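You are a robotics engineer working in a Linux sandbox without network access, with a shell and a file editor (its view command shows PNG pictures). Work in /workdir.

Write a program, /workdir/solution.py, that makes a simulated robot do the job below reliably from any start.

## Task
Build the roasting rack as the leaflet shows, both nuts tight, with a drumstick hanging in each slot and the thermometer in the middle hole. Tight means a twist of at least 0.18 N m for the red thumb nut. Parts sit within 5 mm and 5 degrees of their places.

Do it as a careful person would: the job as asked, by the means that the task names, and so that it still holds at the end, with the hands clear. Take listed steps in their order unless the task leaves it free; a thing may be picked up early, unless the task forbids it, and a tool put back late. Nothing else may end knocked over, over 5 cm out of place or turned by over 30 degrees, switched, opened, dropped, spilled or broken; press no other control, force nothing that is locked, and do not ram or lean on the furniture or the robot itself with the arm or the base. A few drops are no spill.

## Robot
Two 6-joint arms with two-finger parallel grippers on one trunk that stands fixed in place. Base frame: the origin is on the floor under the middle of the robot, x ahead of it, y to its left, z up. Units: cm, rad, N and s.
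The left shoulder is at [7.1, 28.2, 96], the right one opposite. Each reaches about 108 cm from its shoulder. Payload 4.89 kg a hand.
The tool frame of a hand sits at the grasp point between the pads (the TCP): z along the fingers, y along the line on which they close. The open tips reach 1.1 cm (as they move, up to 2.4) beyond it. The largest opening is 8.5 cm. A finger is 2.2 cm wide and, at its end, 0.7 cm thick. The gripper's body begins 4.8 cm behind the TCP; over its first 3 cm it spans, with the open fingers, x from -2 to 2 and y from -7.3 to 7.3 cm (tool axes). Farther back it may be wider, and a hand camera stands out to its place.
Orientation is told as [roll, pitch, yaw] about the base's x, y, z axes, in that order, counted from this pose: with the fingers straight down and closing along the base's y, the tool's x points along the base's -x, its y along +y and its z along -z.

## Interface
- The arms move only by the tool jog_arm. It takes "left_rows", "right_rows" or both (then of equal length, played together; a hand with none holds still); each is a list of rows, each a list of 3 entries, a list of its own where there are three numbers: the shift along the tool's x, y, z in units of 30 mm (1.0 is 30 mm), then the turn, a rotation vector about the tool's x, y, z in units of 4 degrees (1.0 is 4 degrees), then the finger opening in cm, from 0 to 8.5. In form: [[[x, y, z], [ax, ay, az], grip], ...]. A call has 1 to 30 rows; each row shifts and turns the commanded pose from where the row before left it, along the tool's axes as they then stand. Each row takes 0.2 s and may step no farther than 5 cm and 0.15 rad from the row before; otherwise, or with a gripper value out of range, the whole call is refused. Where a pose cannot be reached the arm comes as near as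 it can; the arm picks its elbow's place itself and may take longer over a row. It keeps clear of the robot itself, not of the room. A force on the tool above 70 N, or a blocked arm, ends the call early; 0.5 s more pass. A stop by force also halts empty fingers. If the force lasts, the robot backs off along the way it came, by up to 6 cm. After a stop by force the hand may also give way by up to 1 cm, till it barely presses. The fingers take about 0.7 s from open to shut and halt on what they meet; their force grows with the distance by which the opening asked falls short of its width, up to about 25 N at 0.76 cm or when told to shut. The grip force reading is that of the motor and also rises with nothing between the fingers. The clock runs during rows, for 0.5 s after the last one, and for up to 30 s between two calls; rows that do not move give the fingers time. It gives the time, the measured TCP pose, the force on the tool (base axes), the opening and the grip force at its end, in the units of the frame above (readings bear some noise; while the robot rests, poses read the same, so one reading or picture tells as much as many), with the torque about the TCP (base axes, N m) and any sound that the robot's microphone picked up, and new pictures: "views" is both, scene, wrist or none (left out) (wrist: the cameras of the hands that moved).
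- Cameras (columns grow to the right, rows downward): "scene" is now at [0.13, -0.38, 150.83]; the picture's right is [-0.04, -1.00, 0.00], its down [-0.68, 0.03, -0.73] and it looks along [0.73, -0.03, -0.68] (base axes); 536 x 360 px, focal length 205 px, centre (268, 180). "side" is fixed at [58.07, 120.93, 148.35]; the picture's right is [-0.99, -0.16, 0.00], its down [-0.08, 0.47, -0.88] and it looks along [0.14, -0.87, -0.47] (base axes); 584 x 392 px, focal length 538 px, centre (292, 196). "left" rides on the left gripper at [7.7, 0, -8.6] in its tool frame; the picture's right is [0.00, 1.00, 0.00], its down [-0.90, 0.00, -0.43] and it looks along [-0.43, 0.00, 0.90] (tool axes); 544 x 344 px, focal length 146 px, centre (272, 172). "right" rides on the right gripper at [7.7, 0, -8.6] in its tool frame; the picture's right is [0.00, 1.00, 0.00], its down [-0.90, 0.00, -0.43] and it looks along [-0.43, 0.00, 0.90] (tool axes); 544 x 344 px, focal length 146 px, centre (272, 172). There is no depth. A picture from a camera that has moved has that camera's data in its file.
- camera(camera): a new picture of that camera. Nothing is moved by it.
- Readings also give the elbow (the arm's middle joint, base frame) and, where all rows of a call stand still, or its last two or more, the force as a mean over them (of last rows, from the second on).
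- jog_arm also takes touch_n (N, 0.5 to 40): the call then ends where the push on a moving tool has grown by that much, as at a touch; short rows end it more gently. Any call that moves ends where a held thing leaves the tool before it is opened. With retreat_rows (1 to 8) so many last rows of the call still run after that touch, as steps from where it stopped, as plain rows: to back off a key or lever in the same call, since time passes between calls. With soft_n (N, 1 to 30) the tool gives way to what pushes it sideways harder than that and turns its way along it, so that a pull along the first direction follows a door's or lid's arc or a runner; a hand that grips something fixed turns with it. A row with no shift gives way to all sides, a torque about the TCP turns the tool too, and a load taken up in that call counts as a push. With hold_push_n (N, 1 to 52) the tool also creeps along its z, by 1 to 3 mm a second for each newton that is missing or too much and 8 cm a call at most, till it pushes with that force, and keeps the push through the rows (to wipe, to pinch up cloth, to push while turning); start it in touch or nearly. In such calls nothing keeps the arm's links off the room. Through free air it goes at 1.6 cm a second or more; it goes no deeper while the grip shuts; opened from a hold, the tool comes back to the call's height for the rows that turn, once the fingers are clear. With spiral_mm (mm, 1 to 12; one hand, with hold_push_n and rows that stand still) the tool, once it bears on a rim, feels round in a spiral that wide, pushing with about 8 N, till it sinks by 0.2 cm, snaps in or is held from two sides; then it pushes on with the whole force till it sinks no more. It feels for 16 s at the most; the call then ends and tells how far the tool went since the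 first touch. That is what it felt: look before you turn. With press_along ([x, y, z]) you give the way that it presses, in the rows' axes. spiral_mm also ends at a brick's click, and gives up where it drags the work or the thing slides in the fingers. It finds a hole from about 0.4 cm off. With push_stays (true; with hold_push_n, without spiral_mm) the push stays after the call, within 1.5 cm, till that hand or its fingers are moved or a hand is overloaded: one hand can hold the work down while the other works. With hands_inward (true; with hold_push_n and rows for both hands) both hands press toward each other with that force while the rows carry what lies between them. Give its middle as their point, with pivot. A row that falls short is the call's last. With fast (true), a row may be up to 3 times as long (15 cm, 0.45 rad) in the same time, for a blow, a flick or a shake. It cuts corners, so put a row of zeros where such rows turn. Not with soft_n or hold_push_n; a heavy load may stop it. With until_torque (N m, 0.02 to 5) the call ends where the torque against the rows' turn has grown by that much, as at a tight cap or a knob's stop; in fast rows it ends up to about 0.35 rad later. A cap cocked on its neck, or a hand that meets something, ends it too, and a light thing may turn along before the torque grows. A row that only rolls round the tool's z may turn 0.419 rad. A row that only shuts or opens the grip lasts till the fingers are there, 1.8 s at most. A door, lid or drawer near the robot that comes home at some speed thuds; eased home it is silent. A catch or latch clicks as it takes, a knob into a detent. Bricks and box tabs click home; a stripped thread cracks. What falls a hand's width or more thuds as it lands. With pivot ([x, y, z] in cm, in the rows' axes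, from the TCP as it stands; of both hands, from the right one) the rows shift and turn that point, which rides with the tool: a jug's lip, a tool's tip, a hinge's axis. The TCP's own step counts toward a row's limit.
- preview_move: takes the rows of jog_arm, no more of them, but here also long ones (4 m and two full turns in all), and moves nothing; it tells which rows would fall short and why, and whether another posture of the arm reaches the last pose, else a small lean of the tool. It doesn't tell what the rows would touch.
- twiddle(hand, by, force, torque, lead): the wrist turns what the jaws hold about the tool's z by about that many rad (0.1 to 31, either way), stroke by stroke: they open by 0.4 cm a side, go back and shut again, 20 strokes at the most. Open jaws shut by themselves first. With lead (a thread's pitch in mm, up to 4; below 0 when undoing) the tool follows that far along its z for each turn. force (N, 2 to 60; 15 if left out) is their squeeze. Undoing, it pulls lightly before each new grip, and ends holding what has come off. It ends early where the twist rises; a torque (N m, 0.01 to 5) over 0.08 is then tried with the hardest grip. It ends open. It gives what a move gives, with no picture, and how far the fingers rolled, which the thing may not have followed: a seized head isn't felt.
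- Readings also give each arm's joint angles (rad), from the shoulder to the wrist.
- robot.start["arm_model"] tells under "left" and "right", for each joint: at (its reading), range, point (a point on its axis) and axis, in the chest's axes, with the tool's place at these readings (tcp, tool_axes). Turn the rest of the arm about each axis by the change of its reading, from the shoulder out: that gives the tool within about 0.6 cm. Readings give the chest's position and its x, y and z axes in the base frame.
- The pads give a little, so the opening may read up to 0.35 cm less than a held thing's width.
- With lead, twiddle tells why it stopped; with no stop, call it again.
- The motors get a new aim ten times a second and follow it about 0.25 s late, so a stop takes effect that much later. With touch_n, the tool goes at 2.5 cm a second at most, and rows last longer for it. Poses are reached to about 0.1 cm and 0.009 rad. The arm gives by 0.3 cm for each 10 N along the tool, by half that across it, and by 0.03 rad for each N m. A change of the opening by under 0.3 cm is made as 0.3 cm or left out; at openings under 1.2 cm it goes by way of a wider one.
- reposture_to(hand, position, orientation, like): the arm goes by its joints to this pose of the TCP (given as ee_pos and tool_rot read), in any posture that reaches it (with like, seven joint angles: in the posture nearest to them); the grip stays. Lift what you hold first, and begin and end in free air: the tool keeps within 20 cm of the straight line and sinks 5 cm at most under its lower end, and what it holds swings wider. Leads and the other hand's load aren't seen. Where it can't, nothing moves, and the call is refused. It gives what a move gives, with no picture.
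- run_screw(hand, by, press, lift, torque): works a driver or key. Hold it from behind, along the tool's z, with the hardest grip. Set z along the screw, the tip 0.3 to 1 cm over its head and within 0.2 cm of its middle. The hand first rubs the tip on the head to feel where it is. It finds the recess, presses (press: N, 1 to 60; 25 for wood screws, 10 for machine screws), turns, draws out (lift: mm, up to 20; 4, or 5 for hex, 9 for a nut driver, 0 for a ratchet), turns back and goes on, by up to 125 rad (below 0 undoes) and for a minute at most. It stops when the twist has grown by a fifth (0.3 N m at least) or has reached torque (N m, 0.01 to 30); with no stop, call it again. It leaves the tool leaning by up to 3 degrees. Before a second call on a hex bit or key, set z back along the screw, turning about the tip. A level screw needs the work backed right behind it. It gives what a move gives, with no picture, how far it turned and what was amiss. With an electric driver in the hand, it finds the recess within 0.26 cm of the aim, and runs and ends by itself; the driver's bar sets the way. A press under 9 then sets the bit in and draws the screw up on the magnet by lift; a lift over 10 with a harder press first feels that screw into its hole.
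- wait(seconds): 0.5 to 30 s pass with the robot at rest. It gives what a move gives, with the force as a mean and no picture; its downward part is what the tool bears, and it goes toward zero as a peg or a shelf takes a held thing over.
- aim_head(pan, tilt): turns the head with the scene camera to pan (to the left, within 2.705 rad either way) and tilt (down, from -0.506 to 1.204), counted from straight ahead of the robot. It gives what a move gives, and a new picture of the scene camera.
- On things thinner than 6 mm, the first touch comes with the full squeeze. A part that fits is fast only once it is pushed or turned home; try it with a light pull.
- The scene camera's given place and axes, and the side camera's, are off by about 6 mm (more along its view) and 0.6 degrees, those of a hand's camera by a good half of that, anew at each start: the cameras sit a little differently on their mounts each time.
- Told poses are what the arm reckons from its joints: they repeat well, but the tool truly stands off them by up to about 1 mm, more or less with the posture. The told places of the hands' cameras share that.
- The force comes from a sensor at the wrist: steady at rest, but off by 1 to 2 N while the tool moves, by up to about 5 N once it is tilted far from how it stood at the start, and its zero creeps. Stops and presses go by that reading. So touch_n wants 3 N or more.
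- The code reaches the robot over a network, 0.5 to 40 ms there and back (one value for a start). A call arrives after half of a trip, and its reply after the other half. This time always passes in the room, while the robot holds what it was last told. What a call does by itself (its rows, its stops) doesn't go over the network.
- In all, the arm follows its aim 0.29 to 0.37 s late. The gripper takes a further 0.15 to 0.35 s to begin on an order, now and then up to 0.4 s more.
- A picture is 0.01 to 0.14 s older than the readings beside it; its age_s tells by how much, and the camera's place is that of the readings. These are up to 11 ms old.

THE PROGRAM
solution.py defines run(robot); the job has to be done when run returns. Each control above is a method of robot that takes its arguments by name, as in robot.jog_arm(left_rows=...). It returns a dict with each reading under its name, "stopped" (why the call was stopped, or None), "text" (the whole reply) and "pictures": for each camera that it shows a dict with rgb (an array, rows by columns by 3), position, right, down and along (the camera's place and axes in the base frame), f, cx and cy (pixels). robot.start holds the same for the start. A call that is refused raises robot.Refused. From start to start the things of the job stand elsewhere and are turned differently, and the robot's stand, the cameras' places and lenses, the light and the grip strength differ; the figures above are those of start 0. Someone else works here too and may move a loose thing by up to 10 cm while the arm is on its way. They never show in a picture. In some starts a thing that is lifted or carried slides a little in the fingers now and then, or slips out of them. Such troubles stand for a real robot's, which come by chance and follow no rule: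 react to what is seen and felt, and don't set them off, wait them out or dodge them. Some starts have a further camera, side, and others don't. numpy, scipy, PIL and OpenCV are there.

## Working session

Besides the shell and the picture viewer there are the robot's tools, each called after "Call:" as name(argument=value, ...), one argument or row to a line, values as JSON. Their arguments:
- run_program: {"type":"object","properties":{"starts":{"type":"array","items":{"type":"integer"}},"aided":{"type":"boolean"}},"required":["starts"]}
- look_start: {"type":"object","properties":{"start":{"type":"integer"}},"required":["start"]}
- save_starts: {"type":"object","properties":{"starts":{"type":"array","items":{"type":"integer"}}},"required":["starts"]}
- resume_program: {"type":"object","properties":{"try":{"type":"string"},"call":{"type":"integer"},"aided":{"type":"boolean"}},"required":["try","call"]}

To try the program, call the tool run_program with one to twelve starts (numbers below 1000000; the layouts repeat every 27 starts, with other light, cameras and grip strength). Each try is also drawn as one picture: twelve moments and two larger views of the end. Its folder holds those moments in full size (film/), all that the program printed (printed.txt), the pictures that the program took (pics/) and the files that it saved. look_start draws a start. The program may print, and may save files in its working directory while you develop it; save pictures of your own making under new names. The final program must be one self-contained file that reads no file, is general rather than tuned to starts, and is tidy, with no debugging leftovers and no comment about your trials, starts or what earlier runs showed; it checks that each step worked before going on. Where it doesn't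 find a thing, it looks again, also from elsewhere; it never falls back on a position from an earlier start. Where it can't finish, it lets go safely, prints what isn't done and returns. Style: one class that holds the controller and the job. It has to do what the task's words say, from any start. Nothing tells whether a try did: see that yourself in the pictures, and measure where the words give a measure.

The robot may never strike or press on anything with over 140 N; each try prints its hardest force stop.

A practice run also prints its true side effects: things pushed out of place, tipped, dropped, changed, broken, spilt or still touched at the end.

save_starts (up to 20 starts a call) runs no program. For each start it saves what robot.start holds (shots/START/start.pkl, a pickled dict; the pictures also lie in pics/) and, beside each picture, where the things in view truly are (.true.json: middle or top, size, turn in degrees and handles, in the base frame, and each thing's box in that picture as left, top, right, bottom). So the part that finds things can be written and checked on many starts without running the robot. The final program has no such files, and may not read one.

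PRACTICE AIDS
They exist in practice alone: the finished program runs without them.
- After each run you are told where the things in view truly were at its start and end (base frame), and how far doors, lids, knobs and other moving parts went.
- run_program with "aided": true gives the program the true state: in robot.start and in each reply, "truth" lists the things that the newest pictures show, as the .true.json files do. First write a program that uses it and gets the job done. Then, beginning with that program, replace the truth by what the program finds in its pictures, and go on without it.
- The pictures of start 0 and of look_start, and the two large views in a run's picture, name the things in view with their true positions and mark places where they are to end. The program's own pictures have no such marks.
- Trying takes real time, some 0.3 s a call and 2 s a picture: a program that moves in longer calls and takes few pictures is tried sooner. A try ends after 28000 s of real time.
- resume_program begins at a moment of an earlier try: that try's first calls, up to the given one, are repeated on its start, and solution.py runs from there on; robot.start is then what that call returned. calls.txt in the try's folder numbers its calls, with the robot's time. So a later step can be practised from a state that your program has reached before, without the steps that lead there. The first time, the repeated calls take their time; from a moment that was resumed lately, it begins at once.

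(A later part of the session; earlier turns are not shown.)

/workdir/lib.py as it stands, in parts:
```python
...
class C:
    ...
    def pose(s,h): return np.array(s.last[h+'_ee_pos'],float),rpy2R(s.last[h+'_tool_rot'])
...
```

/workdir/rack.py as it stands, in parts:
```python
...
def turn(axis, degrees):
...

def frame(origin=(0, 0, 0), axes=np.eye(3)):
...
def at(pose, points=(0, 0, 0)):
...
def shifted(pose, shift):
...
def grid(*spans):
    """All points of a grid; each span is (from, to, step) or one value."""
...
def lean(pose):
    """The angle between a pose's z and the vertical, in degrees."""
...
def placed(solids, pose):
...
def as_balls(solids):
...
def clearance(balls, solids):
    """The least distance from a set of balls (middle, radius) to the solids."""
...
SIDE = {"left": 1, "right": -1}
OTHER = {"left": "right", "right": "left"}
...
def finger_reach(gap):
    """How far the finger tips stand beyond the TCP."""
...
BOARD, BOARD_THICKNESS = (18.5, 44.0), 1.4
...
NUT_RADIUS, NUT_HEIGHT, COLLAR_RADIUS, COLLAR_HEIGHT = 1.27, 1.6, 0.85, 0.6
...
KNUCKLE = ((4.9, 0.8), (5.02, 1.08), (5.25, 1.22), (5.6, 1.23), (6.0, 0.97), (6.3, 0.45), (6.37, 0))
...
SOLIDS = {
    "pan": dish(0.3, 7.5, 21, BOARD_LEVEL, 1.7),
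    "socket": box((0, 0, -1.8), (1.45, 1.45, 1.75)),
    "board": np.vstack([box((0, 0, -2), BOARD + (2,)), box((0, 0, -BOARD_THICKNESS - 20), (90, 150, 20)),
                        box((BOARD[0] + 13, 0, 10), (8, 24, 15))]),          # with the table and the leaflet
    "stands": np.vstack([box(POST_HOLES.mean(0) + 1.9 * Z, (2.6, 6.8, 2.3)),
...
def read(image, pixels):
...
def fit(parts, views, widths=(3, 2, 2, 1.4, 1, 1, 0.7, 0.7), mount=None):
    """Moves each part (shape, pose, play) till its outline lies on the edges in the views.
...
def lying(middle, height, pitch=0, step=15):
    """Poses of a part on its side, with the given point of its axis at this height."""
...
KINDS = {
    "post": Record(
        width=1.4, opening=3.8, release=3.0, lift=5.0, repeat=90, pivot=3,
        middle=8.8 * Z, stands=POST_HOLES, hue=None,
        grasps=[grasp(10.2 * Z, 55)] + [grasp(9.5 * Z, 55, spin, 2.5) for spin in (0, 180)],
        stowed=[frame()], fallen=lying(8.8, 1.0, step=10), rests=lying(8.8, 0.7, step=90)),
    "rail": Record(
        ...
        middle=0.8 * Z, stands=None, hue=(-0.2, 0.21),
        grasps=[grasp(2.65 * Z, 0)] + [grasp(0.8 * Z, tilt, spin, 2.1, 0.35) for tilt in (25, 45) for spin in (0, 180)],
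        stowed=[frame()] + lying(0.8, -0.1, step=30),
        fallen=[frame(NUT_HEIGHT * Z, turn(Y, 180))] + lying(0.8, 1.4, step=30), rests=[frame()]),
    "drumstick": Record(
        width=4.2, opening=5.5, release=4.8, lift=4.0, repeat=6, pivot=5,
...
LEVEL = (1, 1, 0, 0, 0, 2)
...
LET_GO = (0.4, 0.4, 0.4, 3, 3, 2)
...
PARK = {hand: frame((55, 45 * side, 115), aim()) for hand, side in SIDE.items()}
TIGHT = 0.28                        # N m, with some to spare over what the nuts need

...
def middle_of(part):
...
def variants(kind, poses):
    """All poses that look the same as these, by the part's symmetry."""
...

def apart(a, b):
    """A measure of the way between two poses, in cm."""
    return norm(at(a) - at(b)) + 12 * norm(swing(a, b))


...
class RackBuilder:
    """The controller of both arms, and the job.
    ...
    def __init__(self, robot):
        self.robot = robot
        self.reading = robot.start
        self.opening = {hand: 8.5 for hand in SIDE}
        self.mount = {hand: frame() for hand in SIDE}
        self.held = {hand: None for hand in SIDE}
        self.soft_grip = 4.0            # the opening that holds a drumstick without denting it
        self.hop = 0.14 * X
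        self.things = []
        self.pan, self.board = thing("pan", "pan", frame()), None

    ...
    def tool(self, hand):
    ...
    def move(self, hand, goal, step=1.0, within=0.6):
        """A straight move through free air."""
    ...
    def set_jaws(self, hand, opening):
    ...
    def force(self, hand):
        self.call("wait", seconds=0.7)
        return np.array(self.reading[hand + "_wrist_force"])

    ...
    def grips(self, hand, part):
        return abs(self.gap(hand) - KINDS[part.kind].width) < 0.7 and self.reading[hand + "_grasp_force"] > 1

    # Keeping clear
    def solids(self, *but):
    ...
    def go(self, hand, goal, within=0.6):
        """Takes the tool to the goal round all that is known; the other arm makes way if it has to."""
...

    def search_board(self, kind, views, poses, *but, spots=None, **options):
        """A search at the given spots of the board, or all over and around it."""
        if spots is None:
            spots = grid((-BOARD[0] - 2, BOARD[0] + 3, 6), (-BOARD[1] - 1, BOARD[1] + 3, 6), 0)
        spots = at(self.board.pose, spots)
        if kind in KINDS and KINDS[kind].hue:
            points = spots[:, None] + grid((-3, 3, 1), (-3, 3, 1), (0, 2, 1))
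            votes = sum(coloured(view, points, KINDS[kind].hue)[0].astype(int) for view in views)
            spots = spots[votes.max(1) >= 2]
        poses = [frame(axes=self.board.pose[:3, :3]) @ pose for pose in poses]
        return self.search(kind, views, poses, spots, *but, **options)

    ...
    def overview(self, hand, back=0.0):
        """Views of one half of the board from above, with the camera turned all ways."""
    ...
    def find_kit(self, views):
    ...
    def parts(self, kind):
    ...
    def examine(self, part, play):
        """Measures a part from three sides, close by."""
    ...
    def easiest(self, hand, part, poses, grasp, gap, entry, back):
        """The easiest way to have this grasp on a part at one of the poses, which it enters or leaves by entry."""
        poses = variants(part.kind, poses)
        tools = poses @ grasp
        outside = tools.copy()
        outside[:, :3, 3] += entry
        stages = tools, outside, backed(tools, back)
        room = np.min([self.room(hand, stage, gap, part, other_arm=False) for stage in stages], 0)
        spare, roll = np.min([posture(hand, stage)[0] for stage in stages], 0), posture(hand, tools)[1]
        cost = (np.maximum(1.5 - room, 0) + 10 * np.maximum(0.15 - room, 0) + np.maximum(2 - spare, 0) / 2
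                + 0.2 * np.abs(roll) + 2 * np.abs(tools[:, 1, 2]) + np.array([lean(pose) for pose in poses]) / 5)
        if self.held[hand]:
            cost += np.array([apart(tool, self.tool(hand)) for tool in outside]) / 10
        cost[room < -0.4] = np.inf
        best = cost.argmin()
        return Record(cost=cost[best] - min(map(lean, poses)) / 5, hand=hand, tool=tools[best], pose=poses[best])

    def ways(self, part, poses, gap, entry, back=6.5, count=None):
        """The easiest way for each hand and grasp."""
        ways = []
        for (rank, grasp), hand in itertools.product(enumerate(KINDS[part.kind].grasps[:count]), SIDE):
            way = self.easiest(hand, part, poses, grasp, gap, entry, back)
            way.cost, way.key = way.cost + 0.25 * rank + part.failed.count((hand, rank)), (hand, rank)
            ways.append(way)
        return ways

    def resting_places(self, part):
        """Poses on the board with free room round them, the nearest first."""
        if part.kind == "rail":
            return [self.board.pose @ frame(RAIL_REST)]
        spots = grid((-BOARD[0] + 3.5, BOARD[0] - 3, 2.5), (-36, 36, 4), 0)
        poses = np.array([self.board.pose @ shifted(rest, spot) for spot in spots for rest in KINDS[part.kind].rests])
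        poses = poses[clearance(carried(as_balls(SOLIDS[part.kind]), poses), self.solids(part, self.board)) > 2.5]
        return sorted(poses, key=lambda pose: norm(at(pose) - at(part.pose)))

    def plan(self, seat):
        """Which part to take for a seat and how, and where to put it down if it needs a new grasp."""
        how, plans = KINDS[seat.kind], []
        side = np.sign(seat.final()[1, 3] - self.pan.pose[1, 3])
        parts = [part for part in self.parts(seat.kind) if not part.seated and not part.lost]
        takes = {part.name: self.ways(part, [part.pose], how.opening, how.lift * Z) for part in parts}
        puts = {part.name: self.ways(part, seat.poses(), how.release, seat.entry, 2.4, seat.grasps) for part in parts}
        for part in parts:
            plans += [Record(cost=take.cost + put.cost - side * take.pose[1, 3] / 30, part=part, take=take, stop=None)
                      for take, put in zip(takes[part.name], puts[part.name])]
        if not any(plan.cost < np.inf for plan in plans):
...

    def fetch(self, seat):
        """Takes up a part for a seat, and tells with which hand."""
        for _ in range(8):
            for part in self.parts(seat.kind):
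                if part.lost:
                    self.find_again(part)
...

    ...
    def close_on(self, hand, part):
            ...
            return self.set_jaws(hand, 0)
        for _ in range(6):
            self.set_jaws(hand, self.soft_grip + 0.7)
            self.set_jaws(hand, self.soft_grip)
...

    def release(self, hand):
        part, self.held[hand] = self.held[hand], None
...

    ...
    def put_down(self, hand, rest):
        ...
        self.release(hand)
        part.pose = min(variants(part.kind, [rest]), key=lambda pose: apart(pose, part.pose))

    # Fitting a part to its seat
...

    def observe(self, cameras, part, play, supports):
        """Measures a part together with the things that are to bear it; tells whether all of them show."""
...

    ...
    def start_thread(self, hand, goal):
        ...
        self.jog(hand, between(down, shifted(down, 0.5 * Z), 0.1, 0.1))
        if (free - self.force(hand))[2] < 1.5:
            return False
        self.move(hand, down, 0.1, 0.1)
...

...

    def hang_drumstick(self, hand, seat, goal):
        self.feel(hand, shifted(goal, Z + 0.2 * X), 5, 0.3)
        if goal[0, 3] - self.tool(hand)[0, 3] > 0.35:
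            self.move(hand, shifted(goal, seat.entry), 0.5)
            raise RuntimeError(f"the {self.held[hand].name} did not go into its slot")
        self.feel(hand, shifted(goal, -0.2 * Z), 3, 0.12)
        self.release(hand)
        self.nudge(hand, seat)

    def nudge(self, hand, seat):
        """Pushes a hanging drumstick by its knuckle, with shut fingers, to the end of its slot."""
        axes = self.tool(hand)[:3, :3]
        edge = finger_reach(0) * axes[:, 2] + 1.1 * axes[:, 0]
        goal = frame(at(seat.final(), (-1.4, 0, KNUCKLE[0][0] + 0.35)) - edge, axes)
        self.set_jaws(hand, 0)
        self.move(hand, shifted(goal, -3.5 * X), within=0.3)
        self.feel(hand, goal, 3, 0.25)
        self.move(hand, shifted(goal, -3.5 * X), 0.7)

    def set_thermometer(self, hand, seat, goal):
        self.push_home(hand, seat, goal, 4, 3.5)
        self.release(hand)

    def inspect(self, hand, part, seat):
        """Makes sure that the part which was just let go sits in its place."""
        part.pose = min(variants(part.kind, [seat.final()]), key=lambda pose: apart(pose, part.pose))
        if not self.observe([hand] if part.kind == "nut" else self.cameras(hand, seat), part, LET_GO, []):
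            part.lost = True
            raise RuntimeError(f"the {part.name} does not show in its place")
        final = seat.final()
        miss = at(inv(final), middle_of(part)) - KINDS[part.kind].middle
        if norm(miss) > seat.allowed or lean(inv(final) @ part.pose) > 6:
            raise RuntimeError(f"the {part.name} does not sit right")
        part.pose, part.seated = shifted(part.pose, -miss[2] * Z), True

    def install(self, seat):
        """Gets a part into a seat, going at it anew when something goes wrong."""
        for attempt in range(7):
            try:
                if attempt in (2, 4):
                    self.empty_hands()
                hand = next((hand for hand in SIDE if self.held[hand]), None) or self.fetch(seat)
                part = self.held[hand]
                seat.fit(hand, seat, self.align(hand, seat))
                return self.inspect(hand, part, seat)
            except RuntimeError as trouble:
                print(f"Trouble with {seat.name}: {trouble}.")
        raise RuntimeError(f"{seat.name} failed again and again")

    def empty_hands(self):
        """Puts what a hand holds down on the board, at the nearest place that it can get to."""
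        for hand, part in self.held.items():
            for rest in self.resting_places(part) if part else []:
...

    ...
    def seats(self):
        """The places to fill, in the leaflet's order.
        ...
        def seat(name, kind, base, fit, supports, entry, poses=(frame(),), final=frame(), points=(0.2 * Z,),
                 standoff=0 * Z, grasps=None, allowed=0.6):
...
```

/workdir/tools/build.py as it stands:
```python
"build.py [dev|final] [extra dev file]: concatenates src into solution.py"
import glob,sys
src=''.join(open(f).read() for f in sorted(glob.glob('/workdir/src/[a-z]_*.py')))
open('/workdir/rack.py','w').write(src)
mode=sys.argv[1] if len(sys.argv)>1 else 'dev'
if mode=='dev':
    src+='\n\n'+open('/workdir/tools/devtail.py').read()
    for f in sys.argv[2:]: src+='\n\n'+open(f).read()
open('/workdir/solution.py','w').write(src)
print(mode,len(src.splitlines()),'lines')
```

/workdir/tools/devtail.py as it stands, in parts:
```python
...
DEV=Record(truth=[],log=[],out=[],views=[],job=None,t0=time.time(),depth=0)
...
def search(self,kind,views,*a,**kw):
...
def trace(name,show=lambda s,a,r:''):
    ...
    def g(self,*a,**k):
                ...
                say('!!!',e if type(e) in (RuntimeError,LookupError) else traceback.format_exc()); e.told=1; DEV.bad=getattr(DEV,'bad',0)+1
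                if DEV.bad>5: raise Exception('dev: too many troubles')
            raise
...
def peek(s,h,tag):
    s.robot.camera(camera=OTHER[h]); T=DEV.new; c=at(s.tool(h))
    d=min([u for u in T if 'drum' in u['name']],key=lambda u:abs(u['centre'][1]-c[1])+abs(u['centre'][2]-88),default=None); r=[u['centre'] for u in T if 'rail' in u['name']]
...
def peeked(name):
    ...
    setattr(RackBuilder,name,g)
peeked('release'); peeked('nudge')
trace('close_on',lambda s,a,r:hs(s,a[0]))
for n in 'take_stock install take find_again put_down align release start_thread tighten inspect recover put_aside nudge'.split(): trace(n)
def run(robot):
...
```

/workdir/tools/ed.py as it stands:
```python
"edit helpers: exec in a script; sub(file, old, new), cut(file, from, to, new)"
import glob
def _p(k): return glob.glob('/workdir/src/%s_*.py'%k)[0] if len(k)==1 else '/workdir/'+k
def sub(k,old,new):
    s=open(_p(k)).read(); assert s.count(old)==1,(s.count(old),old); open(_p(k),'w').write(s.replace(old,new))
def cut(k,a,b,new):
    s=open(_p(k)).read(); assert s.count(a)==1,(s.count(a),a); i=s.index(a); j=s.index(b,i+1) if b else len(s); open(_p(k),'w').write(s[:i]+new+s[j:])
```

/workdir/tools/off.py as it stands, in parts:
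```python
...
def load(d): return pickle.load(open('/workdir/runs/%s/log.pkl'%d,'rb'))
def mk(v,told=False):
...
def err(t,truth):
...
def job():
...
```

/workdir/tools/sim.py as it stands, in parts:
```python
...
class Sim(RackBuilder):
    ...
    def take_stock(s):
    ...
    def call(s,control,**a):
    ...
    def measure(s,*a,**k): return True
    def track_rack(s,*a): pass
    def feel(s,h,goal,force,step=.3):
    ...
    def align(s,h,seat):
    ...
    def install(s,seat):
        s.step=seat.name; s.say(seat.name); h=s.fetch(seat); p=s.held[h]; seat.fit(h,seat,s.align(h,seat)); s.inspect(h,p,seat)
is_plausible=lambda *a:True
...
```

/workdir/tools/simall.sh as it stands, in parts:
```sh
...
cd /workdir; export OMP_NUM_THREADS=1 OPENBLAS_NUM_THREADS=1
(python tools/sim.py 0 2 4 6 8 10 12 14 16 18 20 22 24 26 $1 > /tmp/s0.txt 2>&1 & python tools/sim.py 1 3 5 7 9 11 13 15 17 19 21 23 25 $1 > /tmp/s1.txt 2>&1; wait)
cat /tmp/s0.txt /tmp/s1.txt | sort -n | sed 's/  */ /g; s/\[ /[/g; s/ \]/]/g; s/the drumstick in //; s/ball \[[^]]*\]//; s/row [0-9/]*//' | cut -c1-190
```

```bash
cd /workdir && cat > /tmp/e1.py <<'EOF'
exec(open('/workdir/tools/ed.py').read())
# grip, force
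sub('f','''        self.soft_grip = 4.0            # the opening that holds a drumstick without denting it
''','')
cut('f','        for _ in range(6):\n            self.set_jaws(hand, self.soft_grip + 0.7)','    def release','''        opening = SOFT_GRIP
        for _ in range(6):
            self.set_jaws(hand, opening + 0.7)
            self.set_jaws(hand, opening)
            force = self.reading[hand + "_grasp_force"]
            if 3.2 < force < 6:
                return
            opening = max(opening + np.clip((force - 4.4) / 35, -0.07, 0.1), SOFT_GRIP - 0.3)

''')
sub('e','''TIGHT = 0.28 ''','''SOFT_GRIP = 4.01                    # an opening that does not dent a drumstick
TIGHT = 0.28 ''')
sub('f','''        self.call("wait", seconds=0.7)
        return np.array''','''        """The force on the tool, once it has settled."""
        for seconds in (1.5, 1.0):
            self.call("wait", seconds=seconds)
        return np.array''')
sub('f','[2] < 1.5:\n            return False','[2] < 1.2:\n            return False')
sub('f','self.reading[hand + "_grasp_force"] > 1\n','self.reading[hand + "_grasp_force"] > 0.6\n')
# nut poses
cut('e','        grasps=[grasp(2.65 * Z, 0)]','    "drumstick": Record','''        grasps=[grasp(2.65 * Z, 0)] + [grasp(0.8 * Z, tilt, spin, 2.1, side) for spin in (0, 180)
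                                       for tilt, side in ((25, 0.35), (45, 0.35), (135, -0.35))],
        stowed=[frame()] + lying(0.8, 1.3, step=30),
        fallen=[frame(NUT_HEIGHT * Z, turn(Y, 180))] + lying(0.8, 1.15, 35, step=30),
        rests=[frame()] + lying(0.8, NUT_RADIUS, step=90)),
''')
sub('e','''for spin in (0, 180)
                                       for tilt, side in ((25, 0.35), (45, 0.35), (135, -0.35))],''','''
                                       for tilt, side in ((25, 0.35), (45, 0.35), (135, -0.35)) for spin in (0, 180)],''')
sub('e','2.1, side) \n','2.1, side)\n')
# levels
cut('f','    def search_board','        if kind in KINDS and KINDS[kind].hue:','''    def surfaces(self):
        """Spots, in the board's axes, all over what a part may lie on: board, table and fitted rail."""
        on_table = grid((-BOARD[0] - 3, BOARD[0] + 6, 6), (-BOARD[1] - 10, BOARD[1] + 10, 6), -BOARD_THICKNESS)
        spots = [grid((-15, 15, 6), (-42, 42, 6), 0), on_table[(np.abs(on_table[:, :2]) > BOARD).any(1)]]
        spots += [at(inv(self.board.pose) @ rail.pose, grid(0, (-18, 18, 6), 0))
                  for rail in self.parts("rail") if rail.seated]
        return np.vstack(spots)

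    def search_board(self, kind, views, poses, *but, spots=None, **options):
        """A search at the given spots of the board, or all over and around it."""
        spots = at(self.board.pose, self.surfaces() if spots is None else spots)
''')
# planning
cut('f','    def ways(','    def resting_places','''    def ways(self, part, poses, gap, entry, back=6.5, count=None):
        """The easiest way for each hand and grasp; with a count, only the first so many grasps will do."""
        ways = []
        for (rank, grasp), hand in itertools.product(enumerate(KINDS[part.kind].grasps), SIDE):
            way = self.easiest(hand, part, poses, grasp, gap, entry, back)
            way.key = hand, rank
            way.cost += np.inf if count and rank >= count else 0.25 * rank + part.failed.count(way.key)
            ways.append(way)
        return ways

''')
sub('f','return sorted(poses, key=lambda pose: norm(at(pose) - at(part.pose)))','return sorted(poses, key=lambda pose: norm(at(pose) - at(part.pose)) + lean(pose))')
cut('f','    def plan(self, seat):','    def fetch','''    def options(self, part, seat, regrasps):
        """The ways to take a part for a seat, each with its whole cost and the stop where it gets a new grasp."""
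        how = KINDS[part.kind]
        onward = np.array([way.cost for way in self.ways(part, seat.poses(), how.release, seat.entry, 2.4, seat.grasps)])
        stops = [None] * len(onward)
        rests = self.resting_places(part) if regrasps else []
        at_rests = np.array([[way.cost for way in self.ways(part, [rest], how.opening, how.lift * Z)] for rest in rests])
        for _ in range(regrasps if rests else 0):
            detours = 3 + norm(np.array(rests)[:, :3, 3] - at(part.pose), axis=1) / 20
            via = at_rests + ((at_rests + onward).min(1) + detours)[:, None]
            for k in np.flatnonzero(via.min(0) < onward):
                onward[k], stops[k] = via[:, k].min(), rests[via[:, k].argmin()]
        same_side = np.sign(seat.final()[1, 3] - self.pan.pose[1, 3]) * part.pose[1, 3] / 30
        return [Record(cost=take.cost + cost - same_side, part=part, take=take, stop=stop)
                for take, cost, stop in zip(self.ways(part, [part.pose], how.opening, how.lift * Z), onward, stops)]

    def plan(self, seat):
        """Which part to take for a seat, and how."""
        for regrasps in (0, 2):
            options = [option for part in self.parts(seat.kind) if not part.seated
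                       for option in self.options(part, seat, regrasps) if option.cost < np.inf]
            if options:
                return min(options, key=lambda option: option.cost)
        raise RuntimeError(f"no {seat.kind} can be taken to its place")

''')
sub('f','''        for _ in range(8):
            for part in self.parts(seat.kind):''','''        for _ in range(10):
            for part in self.parts(seat.kind):''')
sub('f','''        part.pose = min(variants(part.kind, [rest]), key=lambda pose: apart(pose, part.pose))
''','''        part.pose = matched(part, rest)
''')
sub('e','''def apart(a, b):''','''def matched(part, pose):
    """That variant of the pose which is nearest to the part's own."""
    return min(variants(part.kind, [pose]), key=lambda variant: apart(variant, part.pose))


def apart(a, b):''')
# tightening
cut('f','        for _ in range(6):\n            stopped = self.call("twiddle"','    def hang_drumstick','''        for _ in range(7):
            stopped = self.call("twiddle", hand=hand, by=31, force=15, torque=TIGHT, lead=1.0) or ""
            if "torque asked" in stopped or "nothing" in stopped:
                break
        nut.pose = shifted(nut.pose, at(self.tool(hand)) - at(start))
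        self.set_jaws(hand, KINDS["nut"].release)
        self.move(hand, shifted(self.tool(hand), 3 * Z))
        if "torque asked" not in stopped:
            raise RuntimeError(f"the {nut.name} is not tight")

''')
cut('f','    def hang_drumstick','    def set_thermometer','''    def hang_drumstick(self, hand, seat, goal):
        drumstick = self.held[hand]
        self.feel(hand, shifted(goal, Z + 0.2 * X), 5, 0.3)
        if goal[0, 3] - self.tool(hand)[0, 3] > 0.35:
            self.move(hand, shifted(goal, seat.entry), 0.5)
            raise RuntimeError(f"the {drumstick.name} did not go into its slot")
        self.feel(hand, shifted(goal, -0.2 * Z), 3, 0.12)
        self.release(hand)
        for _ in range(3):
            self.nudge(hand, drumstick, seat, goal[:3, :3])
            if self.inspect(hand, drumstick, seat) or drumstick.lost:
                return

    def nudge(self, hand, drumstick, seat, axes):
        """Pushes a hanging drumstick by its knuckle, with shut fingers, to the end of its slot."""
        edge = finger_reach(0) * axes[:, 2] + 1.1 * axes[:, 0]
        goal = frame(at(seat.final(), (-1.4, 0, KNUCKLE[0][0] + 0.35)) - edge, axes)
        self.set_jaws(hand, 0)
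        self.go(hand, shifted(goal, -3.5 * X), 0.3)
        self.feel(hand, goal, 3, 0.25)
        self.move(hand, shifted(goal, -3.5 * X), 0.7)

''')
sub('f','def nudge(self, hand, drumstick, seat, axes)','def nudge(self, hand, seat, axes)')
sub('f','self.nudge(hand, drumstick, seat, goal','self.nudge(hand, seat, goal')
cut('f','    def inspect(','    def empty_hands','''    def inspect(self, hand, part, seat):
        """Looks whether the part which was just let go sits in its place."""
        part.pose = matched(part, seat.final())
        cameras = [hand] if part.kind == "nut" else self.cameras(hand, seat)
        part.lost = not (self.observe(cameras, part, LET_GO, []) or self.examine(part, LET_GO))
        final = seat.final()
        miss = at(inv(final), middle_of(part)) - KINDS[part.kind].middle
        if not part.lost and norm(miss) < seat.allowed and lean(inv(final) @ part.pose) < 6:
            part.pose, part.seated = shifted(part.pose, -miss[2] * Z), True
        return part.seated

    def install(self, seat):
        """Gets a part into a seat, going at it anew when something goes wrong."""
        for attempt in range(7):
            try:
                if attempt in (2, 4):
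                    self.empty_hands()
                    self.find_rack()
                hand = next((hand for hand in SIDE if self.held[hand]), None) or self.fetch(seat)
                part = self.held[hand]
                seat.fit(hand, seat, self.align(hand, seat))
                if part.seated or self.inspect(hand, part, seat):
                    return
                raise RuntimeError(f"the {part.name} does not sit in its place")
            except RuntimeError as trouble:
                print(f"Trouble with {seat.name}: {trouble}.")
        raise RuntimeError(f"{seat.name} failed again and again")

''')
# the rack
cut('f','    def track_rack','    def observe','''    def move_rack(self, motion):
        for item in self.things:
            if item.seated:
                item.pose = motion @ item.pose

    def track_rack(self, views, *but):
        """Follows the rack, which may slide on the board, by its rail."""
        rail = self.parts("rail")[0]
        poses = [frame(axes=turn(Z, a) @ rail.pose[:3, :3]) for a in np.arange(-2, 2.1, 0.5)]
        for found in self.search("rail", views, poses, [at(rail.pose)], rail, *but, play=LEVEL, span=1.0):
            self.move_rack(found.pose @ inv(rail.pose))

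    def find_rack(self):
        """Looks for the rack afresh, by its pan, in case it has been moved far."""
        views = self.overview("left") + self.overview("right")
        poses = [frame(axes=turn(Z, a) @ self.pan.pose[:3, :3]) for a in range(-15, 16, 3)]
        spots = at(self.pan.pose) + grid((-6, 6, 6), (-6, 6, 6), 0)
        for found in self.search("pan", views, poses, spots, self.pan, *self.parts("socket"), play=LEVEL):
            if apart(found.pose, self.pan.pose) > 0.8:
                self.move_rack(found.pose @ inv(self.pan.pose))

''')
sub('tools/devtail.py',"s.robot.camera(camera=OTHER[h]); T=DEV.new;","s.robot.camera(camera=OTHER[h]); T=DEV.new or [];")
sub('tools/devtail.py',"peeked('release'); peeked('nudge')","peeked('nudge')")
sub('tools/devtail.py',"recover put_aside nudge'","find_rack examine nudge'")
sub('tools/devtail.py',"if DEV.bad>5:","if DEV.bad>7:")
sub('tools/sim.py',"seat.fit(h,seat,s.align(h,seat)); s.inspect(h,p,seat)","seat.fit(h,seat,s.align(h,seat)); assert p.seated or s.inspect(h,p,seat)")
EOF
python /tmp/e1.py && python tools/build.py dev && cat tools/off.py && python tools/sim.py 5 22 -v | grep -v "^the\|put  " | head -50
```

```text
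dev 1581 lines
"offline replay helpers; exec after building"
import sys,glob,pickle,time,numpy as np,cv2
from PIL import Image
for _f in sorted(glob.glob('/workdir/src/[a-z]_*.py')): exec(compile(open(_f).read(),_f,'exec'))
np.set_printoptions(precision=2,suppress=True,linewidth=170)
def load(d): return pickle.load(open('/workdir/runs/%s/log.pkl'%d,'rb'))
def mk(v,told=False):
    raw=cv2.imdecode(v['png'],1); t=v['told']
    pose=frame(t['position'],Rotation.from_matrix(np.column_stack([t[k] for k in('right','down','along')])).as_matrix()) if told else v['pose'].copy()
    return Record(raw=raw,rgb=cv2.GaussianBlur(raw.astype(np.float32)/255,(0,0),.6),slopes={},f=v['f'],centre=v['centre'],pose=pose,
        free=np.unpackbits(v['free'])[:np.prod(v['shape'])].reshape(v['shape']).astype(np.float32),other_arm=v['other_arm'],v=v,camera=v['camera'],tag=v.get('tag'))
def unsnap(s,pose=None):
    t=thing(s['name'],s['kind'],s['pose'].copy() if pose is None else pose.copy()); t.play,t.hinge,t.blockers,t.support=s['play'],s['hinge'],s['blockers'],s['support']
    if s['shape'] in globals(): t.shape=globals()[s['shape']]
    return t
def rv(T): return np.r_[T[:3,3],np.degrees(Rotation.from_matrix(T[:3,:3]).as_rotvec())]
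def overlay(v,parts,s=4,box=None,pad=12,dots=True):
    px=[draw(v,p.shape,p.pose,p.blockers)[1] for p in parts]; a=np.vstack(px+[project(v,np.array([middle_of(p) for p in parts]))[0]]) if px else None
    H,W=v.raw.shape[:2]
    l,t,r,b=box or (int(np.clip(a[:,0].min()-pad,0,W-20)),int(np.clip(a[:,1].min()-pad,0,H-20)),int(np.clip(a[:,0].max()+pad,20,W)),int(np.clip(a[:,1].max()+pad,20,H)))
    if s>20: s=min(10,s/max(r-l,b-t))
    im=cv2.resize(v.raw[t:b,l:r],None,fx=s,fy=s,interpolation=cv2.INTER_CUBIC)
    for a in px*dots:
        for q,f in zip(a,read(v.free,a)):
            cv2.circle(im,tuple(np.round(np.clip((q-(l,t)+.5)*s-.5,-9999,9999)).astype(int).tolist()),1 if s>1.5 else 0,(0,255,0) if f>.9 else (255,0,255),-1)
    return im
def save(path,ims,cols=1):
    rows=[]
    for k in range(0,len(ims),cols):
        r=ims[k:k+cols]; h=max(i.shape[0] for i in r)
        rows.append(np.hstack([np.pad(i,((0,h-i.shape[0]),(0,2),(0,0))) for i in r]))
    w=max(i.shape[1] for i in rows)
    Image.fromarray(np.vstack([np.pad(i,((0,2),(0,w-i.shape[1]),(0,0))) for i in rows])).save(path)
TRUE={'post':'post','rail':'rail','nut':'nut','drumstick':'drum','thermometer':'thermo','pan':'pan','tray':'tray'}
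def centre_of(t):
    return at(t.pose,{'post':(0,0,8.8),'rail':(-.12,0,-.2),'nut':(0,0,.8),'thermometer':(0,0,-2.75),'pan':(.27,0,-1.8),'tray':(0,0,.95)}.get(t.kind,(0,0,0)))
def err(t,truth):
    c=centre_of(t); T=[u for u in truth if t.kind in TRUE and TRUE[t.kind] in u['name']]
    return c-min(T,key=lambda u:norm(u['centre']-c))['centre'] if T else np.full(3,np.nan)
def plane(v,T,ar,br,s,g=1):
    u=np.arange(ar[0],ar[1],np.sign(ar[1]-ar[0])/s); w=np.arange(br[0],br[1],np.sign(br[1]-br[0])/s)
    P=at(T,np.stack([*np.meshgrid(u,w),np.zeros((len(w),len(u)))],-1)); px=project(v,P)[0].astype(np.float32)
    im=cv2.remap(v.raw,px,None,cv2.INTER_CUBIC).copy()
    if g:
        for k in np.arange(np.ceil(min(ar)/g)*g,max(ar),g):
            x=min(int(round(abs(k-ar[0])*s)),im.shape[1]-1); im[::6,x]=(0,255,0); cv2.putText(im,'%g'%k,(x+1,10),0,.35,(255,255,0))
        for k in np.arange(np.ceil(min(br)/g)*g,max(br),g):
            y=min(int(round(abs(k-br[0])*s)),im.shape[0]-1); im[y,::6]=(0,255,0); cv2.putText(im,'%g'%k,(1,y-1),0,.35,(255,255,0))
    return im
def job():
    return RackBuilder(Record(start={},Refused=KeyError))
  take right post 0 [75.5 27.5 84.6] along [ 0.82  0.   -0.57] spare 4.3 roll 0.5 room 1.57
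  take left post 1 [75.5 34.5 84.6] along [ 0.82  0.   -0.57] spare 38.8 roll 0.1 room 3.96
  take right rail [102.1  -4.   77.2] along [ 0.64  0.   -0.77] spare 4.1 roll -2.9 room 0.88
  take right nut 1 [ 71.4 -25.1  76.2] along [ 0.  0. -1.] spare 25.1 roll 0.1 room 0.50
  take right nut 0 [104.3 -33.1  76.2] along [ 0.42  0.   -0.91] spare 3.8 roll -0.0 room 0.55
  put down [ 73.  -16.   75.4]
  take left nut 0 [ 73.  -16.   76.2] along [ 0.  0. -1.] spare 3.9 roll -0.0 room 0.50
  take right drumstick 4 [ 90.5 -37.4  77.9] along [-0.14  0.   -0.99] spare 4.9 roll -0.1 room 0.47
  take right drumstick 5 [ 90.5 -44.   77.9] along [-0.14 -0.21 -0.97] spare 5.1 roll -0.1 room 0.41
  take right drumstick 3 [ 90.5 -30.8  77.9] along [-0.14  0.21 -0.97] spare 4.8 roll -0.1 room 0.41
  take left drumstick 1 [90.5 29.4 77.9] along [-0.14  0.   -0.99] spare 4.1 roll 0.0 room 0.47
  take left drumstick 0 [90.5 36.  77.9] along [-0.14  0.21 -0.97] spare 4.4 roll -0.0 room 0.41
  take left drumstick 2 [90.5 22.8 77.9] along [-0.14 -0.21 -0.97] spare 3.9 roll 0.0 room 0.41
  take right thermometer [ 75.5  -42.5   83.55] along [ 0.57  0.   -0.82] spare 36.3 roll -0.2 room 0.97
5 [89.23 -4.  ] 375s cpu 58 low 0.18 the left nut put_down/put_down/feel right board ball [0.75 1.62 1.98 0.36] row 3/4 relays 1  
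  take left post 0 [70.5 42.5 84.6] along [ 0.82  0.   -0.57] spare 44.8 roll 0.2 room 1.57
  take left post 1 [70.5 49.5 84.6] along [ 0.82  0.   -0.57] spare 44.4 roll 0.3 room 3.96
  take left rail [97.1 11.  77.2] along [ 0.64  0.   -0.77] spare 9.2 roll 2.9 room 0.88
  take right nut 1 [73.1 -7.3 76.2] along [ 0.  0. -1.] spare 17.1 roll 0.0 room 0.50
  take left nut 0 [63.2  0.7 75.2] along [ 0.71  0.02 -0.71] spare 33.4 roll 2.7 room 0.28
  put down [68.  -1.  75.4]
  take left nut 0 [68.  -1.  76.2] along [ 0.  0. -1.] spare 17.1 roll 0.1 room 0.50
  take right drumstick 4 [ 85.5 -22.4  77.9] along [-0.24  0.   -0.97] spare 4.9 roll 0.1 room 0.47
  take right drumstick 5 [ 85.5 -29.   77.9] along [-0.24 -0.2  -0.95] spare 5.3 roll 0.1 room 0.35
  take right drumstick 3 [ 85.5 -15.8  77.9] along [-0.24  0.2  -0.95] spare 4.7 roll 0.0 room 0.35
  take left drumstick 1 [85.5 44.4 77.9] along [-0.34  0.   -0.94] spare 4.3 roll 0.2 room 0.47
  take left drumstick 0 [85.5 51.  77.9] along [-0.34  0.2  -0.92] spare 4.5 roll 0.1 room 0.30
  take left drumstick 2 [85.5 37.8 77.9] along [-0.24 -0.2  -0.95] spare 7.1 roll 0.2 room 0.35
  take right thermometer [ 70.5  -27.5   83.55] along [ 0.57  0.   -0.82] spare 39.3 roll 0.0 room 0.97
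22 [84.23 11.  ] 379s cpu 68 low 0.04 the left nut put_down/put_down/feel left board ball [0.75 1.62 1.98 0.36] row 3/4 relays 1  
```

```bash
cd /workdir && grep -n "def options\|def surfaces\|def find_rack\|def inspect\|def matched" src/*.py && cat > tools/simfall.py <<'EOF'
"simfall.py kind layout n: a part of that kind lies at random places; can the planner still fit it?"
import sys
ARGS=sys.argv[1:]; sys.argv=sys.argv[:1]
exec(open('/workdir/tools/sim.py').read().split("if __name__")[0])
kind,n,count=ARGS[0],int(ARGS[1]),int(ARGS[2]); rng=np.random.default_rng(int(ARGS[3]) if len(ARGS)>3 else 0)
for trial in range(count):
    s=Sim(n); s.take_stock(); seats=list(s.seats()); mine=[k for k,x in enumerate(seats) if x.kind==kind]; k=rng.choice(mine)
    for seat in seats[:k]:
        side=np.sign(seat.final()[1,3]-s.pan.pose[1,3]); p=max([p for p in s.parts(seat.kind) if not p.seated],key=lambda p:side*p.pose[1,3]); p.pose,p.seated=seat.final(),True
    free=[p for p in s.parts(kind) if not p.seated]; p=free[0]
    for q in free[1:]: s.things=[t for t in s.things if t is not q]
    F=KINDS[kind].fallen
    while True:
        pose=F[0] if kind=='nut' and rng.random()<.5 else F[rng.integers(len(F))]
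        p.pose=s.board.pose@shifted(pose,(rng.uniform(-17,9),rng.uniform(-30,30),0))
        if clearance(as_balls(placed(SOLIDS[kind],p.pose)),s.solids(p,s.board))>.2: break
    where='%s rel %s axis %s'%(seats[k].name,middle_of(p)-at(s.pan.pose),p.pose[:3,2]); t=time.time()
    try: s.install(seats[k]); r='ok'
    except RuntimeError as e: r='FAIL %s'%e
    print(where,r,'stops',sum('put down' in l for l in s.out),'cpu %.0f low %.2f'%(time.time()-t,s.low[0]),[l for l in s.out if 'UNR' in l][:1] or '',flush=True)
EOF
(timeout 550 python tools/simfall.py nut 5 12 > /tmp/a.txt 2>&1 &) ; timeout 550 python tools/simfall.py drumstick 0 14 > /tmp/b.txt 2>&1; sleep 20; cat /tmp/a.txt /tmp/b.txt
```

```text
src/e_handling.py:105:def matched(part, pose):
src/f_job.py:245:    def surfaces(self):
src/f_job.py:445:    def options(self, part, seat, regrasps):
src/f_job.py:567:    def find_rack(self):
src/f_job.py:697:    def inspect(self, hand, part, seat):
the drumstick in slot 6 rel [-12.27 -28.59  -1.38] axis [-0.7  -0.7  -0.12] ok stops 0 cpu 3 low 0.12 
the drumstick in slot 3 rel [-15.46  12.    -1.38] axis [-0.5  -0.86 -0.12] ok stops 0 cpu 2 low 0.44 
the drumstick in slot 1 rel [-15.07  -4.27  -1.38] axis [-0.5  -0.86 -0.12] ok stops 0 cpu 2 low 0.22 
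the drumstick in slot 1 rel [-11.18 -27.93  -1.38] axis [ 0.7  -0.7  -0.12] ok stops 0 cpu 2 low 0.22 
the drumstick in slot 5 rel [-14.51 -24.94  -1.38] axis [-0.96 -0.26 -0.12] ok stops 0 cpu 2 low 0.25 
the drumstick in slot 1 rel [-11.75   9.58  -1.38] axis [-0.86 -0.5  -0.12] ok stops 0 cpu 2 low 0.22 
the drumstick in slot 4 rel [-14.74   9.04  -1.38] axis [ 0.5   0.86 -0.12] ok stops 0 cpu 2 low 0.25 
the drumstick in slot 5 rel [-18.23  20.38  -1.38] axis [-0.26 -0.96 -0.12] ok stops 0 cpu 2 low 0.25 
the drumstick in slot 3 rel [-16.12  14.97  -1.38] axis [ 0.7   0.7  -0.12] ok stops 0 cpu 2 low 0.44 
the drumstick in slot 6 rel [-16.75  14.44  -1.38] axis [ 0.5   0.86 -0.12] ok stops 0 cpu 2 low 0.22 
the drumstick in slot 4 rel [-17.93  -8.96  -1.38] axis [-0.96  0.26 -0.12] ok stops 0 cpu 2 low 0.25 
the drumstick in slot 6 rel [-12.79 -14.76  -1.38] axis [-0.86  0.5  -0.12] ok stops 0 cpu 2 low 0.22 
the drumstick in slot 2 rel [-11.3  -23.58  -1.38] axis [ 0.7  -0.7  -0.12] ok stops 0 cpu 2 low 0.25 
the drumstick in slot 5 rel [-17.59  -9.54  -1.38] axis [ 0.26 -0.96 -0.12] ok stops 0 cpu 2 low 0.25 
```

```bash
cd /workdir && sleep 150; cat /tmp/a.txt; timeout 400 python tools/simfall.py post 0 10 2>&1 | tail; pgrep -f simfall
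```

```text
the left nut rel [-17.16 -29.01  -2.8 ] axis [ 0.  0. -1.] ok stops 2 cpu 64 low 0.02 
the left nut rel [ -7.24 -28.3   -2.8 ] axis [ 0.  0. -1.] ok stops 2 cpu 63 low 0.02 
the right nut rel [-14.72  13.29  -2.8 ] axis [ 0.  0. -1.] ok stops 2 cpu 59 low 0.02 
the left nut rel [-8.93  4.29 -2.45] axis [-0.71  0.41  0.57] ok stops 0 cpu 1 low -0.29 
the post in the left socket rel [-11.22 -27.54  -2.6 ] axis [-0.77 -0.64  0.  ] ok stops 0 cpu 1 low -0.23 
the post in the right socket rel [-14.72  13.29  -2.6 ] axis [-0.34 -0.94  0.  ] ok stops 0 cpu 1 low 0.60 
the post in the right socket rel [-14.32  -2.98  -2.6 ] axis [-0.5  -0.87  0.  ] ok stops 0 cpu 1 low 0.60 
the post in the right socket rel [-12.23 -26.88  -2.6 ] axis [ 0.77 -0.64  0.  ] ok stops 0 cpu 1 low 0.57 
the post in the left socket rel [-15.24  13.74  -2.6 ] axis [-0.17 -0.98  0.  ] ok stops 0 cpu 1 low 0.60 
the post in the left socket rel [-17.49  13.15  -2.6 ] axis [0.98 0.17 0.  ] ok stops 0 cpu 1 low 0.60 
the post in the right socket rel [-16.51  20.48  -2.6 ] axis [ 0.77 -0.64  0.  ] ok stops 0 cpu 1 low 0.60 
the post in the left socket rel [-12.36 -22.53  -2.6 ] axis [0. 1. 0.] ok stops 0 cpu 1 low 0.60 
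the post in the left socket rel [-13.89  -6.27  -2.6 ] axis [0.64 0.77 0.  ] ok stops 0 cpu 1 low 0.60 
the post in the left socket rel [-18.06  16.36  -2.6 ] axis [0.98 0.17 0.  ] ok stops 0 cpu 1 low 0.60 
6644
6646
```

```bash
cd /workdir && pkill -f simfall; cat > /tmp/c.py <<'EOF'
import sys; sys.argv=sys.argv[:1]
exec(open('/workdir/tools/sim.py').read().split("if __name__")[0])
_p=RackBuilder.plan; C=[]
def plan(s,seat):
    r=_p(s,seat); C.append('%s%.1f'%(seat.kind[0],r.cost)); return r
Sim.plan=plan
def install(s,seat):
    p=s.plan(seat).part; p.pose,p.seated=seat.final(),True
Sim.install=install
for n in (0,1,3,4,7,8,10,12,14,18,26):
    s=Sim(n); s.take_stock(); C.clear()
    for seat in s.seats(): s.install(seat)
    print(n,' '.join(C),flush=True)
EOF
python /tmp/c.py
```

```text
0 p1.2 p-1.3 r1.8 n0.9 n1.4 d0.7 d2.6 d3.3 d2.3 d2.5 d3.3 t1.7
1 p1.2 p-1.3 r1.8 n0.7 n1.7 d2.8 d3.9 d4.4 d3.6 d3.9 d4.3 t1.7
3 p1.3 p-1.4 r1.8 n1.1 n1.7 d1.2 d3.2 d3.5 d2.0 d2.2 d3.1 t1.7
4 p1.5 p-1.6 r2.3 n1.7 n0.9 d2.0 d3.4 d3.8 d1.8 d2.1 d3.0 t1.7
7 p1.0 p-1.1 r1.8 n0.8 n1.7 d0.3 d2.3 d3.2 d2.7 d3.0 d3.4 t1.7
8 p1.0 p-1.1 r1.8 n0.9 n2.4 d2.6 d3.8 d4.2 d4.2 d4.0 d4.5 t1.7
10 p1.0 p-1.1 r1.8 n0.0 n2.0 d0.3 d2.3 d3.2 d2.7 d3.0 d3.4 t1.7
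12 p1.3 p-1.4 r1.8 n0.3 n1.0 d1.2 d3.2 d3.5 d2.0 d2.2 d3.1 t1.7
14 p1.3 p-1.4 r1.8 n1.4 n1.1 d3.0 d4.1 d4.5 d3.5 d3.7 d4.1 t1.7
18 p1.2 p-1.3 r1.8 n0.5 n11.7 d0.7 d2.6 d3.3 d2.3 d2.5 d3.3 t1.7
26 p1.5 p-1.6 r2.3 n3.5 n0.9 d3.7 d4.9 d5.1 d3.3 d3.5 d4.0 t1.8
```

```bash
cd /workdir && cat > /tmp/e2.py <<'EOF'
exec(open('/workdir/tools/ed.py').read())
sub('f','''        for regrasps in (0, 2):
            options = [option for part in self.parts(seat.kind) if not part.seated
                       for option in self.options(part, seat, regrasps) if option.cost < np.inf]''','''        for regrasps, affordable in ((0, 7), (2, np.inf)):
            options = [option for part in self.parts(seat.kind) if not part.seated
                       for option in self.options(part, seat, regrasps) if option.cost < affordable]''')
sub('f','''        cost = (np.maximum(1.5 - room, 0) + 10 * np.maximum(0.15 - room, 0) + np.maximum(2 - spare, 0) / 2
                + 0.2''','''        cost = (np.interp(room, (-0.4, 0, 0.15, 1.5), (20, 3, 1.35, 0)) + np.maximum(2 - spare, 0) / 2
                + 0.2''')
EOF
python /tmp/e2.py; cat tools/prof.py; ls runs/*/log.pkl | tr '\n' ' '; ls tools
```

```text
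exec(open('/workdir/tools/off.py').read())
R=[]
for d in sorted(glob.glob('runs/02[56]_*')):
    L=load(d[5:])
    for e in L['log']:
        if len(e['views'])>2 or not e['after'] or e['after'][0]['kind']!='drumstick': continue
        s=e['after'][0]
        for i in e['views']:
            v=mk(L['views'][i]); T=[u for u in v.v['truth'] if 'drum' in u['name']]
            if not T: continue
            u=min(T,key=lambda u:norm(u['centre']-at(s['pose'])))
            if norm(u['centre']-at(s['pose']))>1: continue
            ly=u['tilt']>80
            ax=turn(Y,90) if ly else (np.eye(3) if u['tilt']<1 else s['pose'][:3,:3])
            P=frame(u['centre'],ax); pts,px,nr,ti=draw(v,drumstick_outline,P,s['blockers']); ok=read(v.free,px)>.9
            o,w=edge_offsets(v,px,nr,ti,2.); dep=project(v,pts)[1]; loc=at(inv(P),pts)
            R+=[(ly,z,a*b/v.f,c) for z,a,b,c,k in zip(loc[:,2],o,dep,w,ok) if k]
R=np.array(R)
for z in np.arange(-6.4,6.4,.5):
    out='%5.1f'%(z+.25)
    for ly in (1,0):
        r=R[(R[:,0]==ly)&(R[:,1]>=z)&(R[:,1]<z+.5)]
        out+='   n %4d off %+.2f w %.2f'%(len(r),np.average(r[:,2],weights=r[:,3]+1e-6) if len(r) else 0,r[:,3].mean() if len(r) else 0)
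    print(out)
runs/012_start14/log.pkl runs/012_start2/log.pkl runs/012_start26/log.pkl runs/012_start3/log.pkl runs/012_start7/log.pkl runs/012_start8/log.pkl runs/020_start3/log.pkl runs/021_start1/log.pkl runs/021_start10/log.pkl runs/021_start12/log.pkl runs/021_start18/log.pkl runs/021_start22/log.pkl runs/021_start26/log.pkl runs/021_start5/log.pkl runs/021_start6/log.pkl runs/022_start3/log.pkl runs/023_start3/log.pkl runs/024_start3/log.pkl runs/025_start0/log.pkl runs/025_start14/log.pkl runs/025_start18/log.pkl runs/025_start26/log.pkl runs/025_start3/log.pkl runs/025_start5/log.pkl runs/026_start14/log.pkl runs/026_start18/log.pkl runs/026_start2/log.pkl runs/026_start26/log.pkl runs/026_start3/log.pkl runs/026_start5/log.pkl runs/027_start14/log.pkl runs/027_start26/log.pkl runs/027_start3/log.pkl runs/027_start5/log.pkl runs/028_start14/log.pkl runs/028_start26/log.pkl runs/028_start3/log.pkl runs/028_start5/log.pkl build.py
d.sh
devtail.py
dv.py
ed.py
logv.py
mont.py
mv.py
off.py
prof.py
refit.py
resume.py
sim.py
simall.sh
simfall.py
summ.py
sv.py
vis.py
```

```bash
cd /workdir && cat > tools/survey.py <<'EOF'
"survey.py RUN..: replays find_kit on the logged survey views"
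exec(open('/workdir/tools/off.py').read())
for d in sys.argv[1:]:
    L=load(d); e=[e for e in L['log'] if len(e['views'])>=8][0]
    V=[mk(L['views'][i]) for i in e['views']]; truth=[u for v in V for u in v.v['truth']]
    j=job(); j.pan.pose=e['before'][0].copy(); j.overview=lambda *a:(print('  (looks again)',end=''),[])[1]; t=time.time()
    try: j.find_kit(V); bad=''
    except LookupError as x: bad=str(x)
    P=[p for p in j.things if p.kind in KINDS]
    print(d,'%.0fs'%(time.time()-t),bad,'worst %.2f'%max(norm(err(p,truth)) for p in P),'least',' '.join('%s %.2f'%(k[:4],min([p.support for p in P if p.kind==k] or [0])) for k in KINDS),'nut lean',[round(lean(p.pose)) for p in P if p.kind=='nut'],flush=True)
EOF
(python tools/survey.py 021_start22 021_start18 021_start10 021_start6 021_start12 > /tmp/a.txt 2>&1 &); python tools/survey.py 026_start18 026_start2 028_start5 028_start14 021_start1 2>&1 | tail; sleep 5; cat /tmp/a.txt
```

```text
026_start18 14s  worst 0.21 least post 0.38 rail 0.47 nut 0.39 drum 0.52 ther 0.45 nut lean [0, 90]
026_start2 17s  worst 0.17 least post 0.30 rail 0.51 nut 0.45 drum 0.43 ther 0.44 nut lean [0, 0]
028_start5 15s  worst 0.25 least post 0.38 rail 0.53 nut 0.43 drum 0.60 ther 0.52 nut lean [0, 0]
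028_start14 15s  worst 0.14 least post 0.32 rail 0.50 nut 0.50 drum 0.44 ther 0.41 nut lean [0, 0]
Traceback (most recent call last):
  File "/workdir/tools/survey.py", line 4, in <module>
    L=load(d); e=[e for e in L['log'] if len(e['views'])>=8][0]
                 ~~~~~~~~~~~~~~~~~~~~~~~~~~~~~~~~~~~~~~~~~~~^^^
IndexError: list index out of range
Traceback (most recent call last):
  File "/workdir/tools/survey.py", line 4, in <module>
    L=load(d); e=[e for e in L['log'] if len(e['views'])>=8][0]
                 ~~~~~~~~~~~~~~~~~~~~~~~~~~~~~~~~~~~~~~~~~~~^^^
IndexError: list index out of range
```

```bash
cd /workdir && sed -i "s/e=\[e for e in L\['log'\] if len(e\['views'\])>=8\]\[0\]/e=([e for e in L['log'] if len(e['views'])>=8] or [None])[0]\n    if not e: continue/" tools/survey.py && python tools/survey.py 021_start22 021_start10 021_start6 021_start12 025_start0 2>&1 | tail -6; python tools/build.py dev
```

```text
025_start0 15s  worst 0.17 least post 0.39 rail 0.52 nut 0.46 drum 0.52 ther 0.47 nut lean [0, 0]
dev 1581 lines
```

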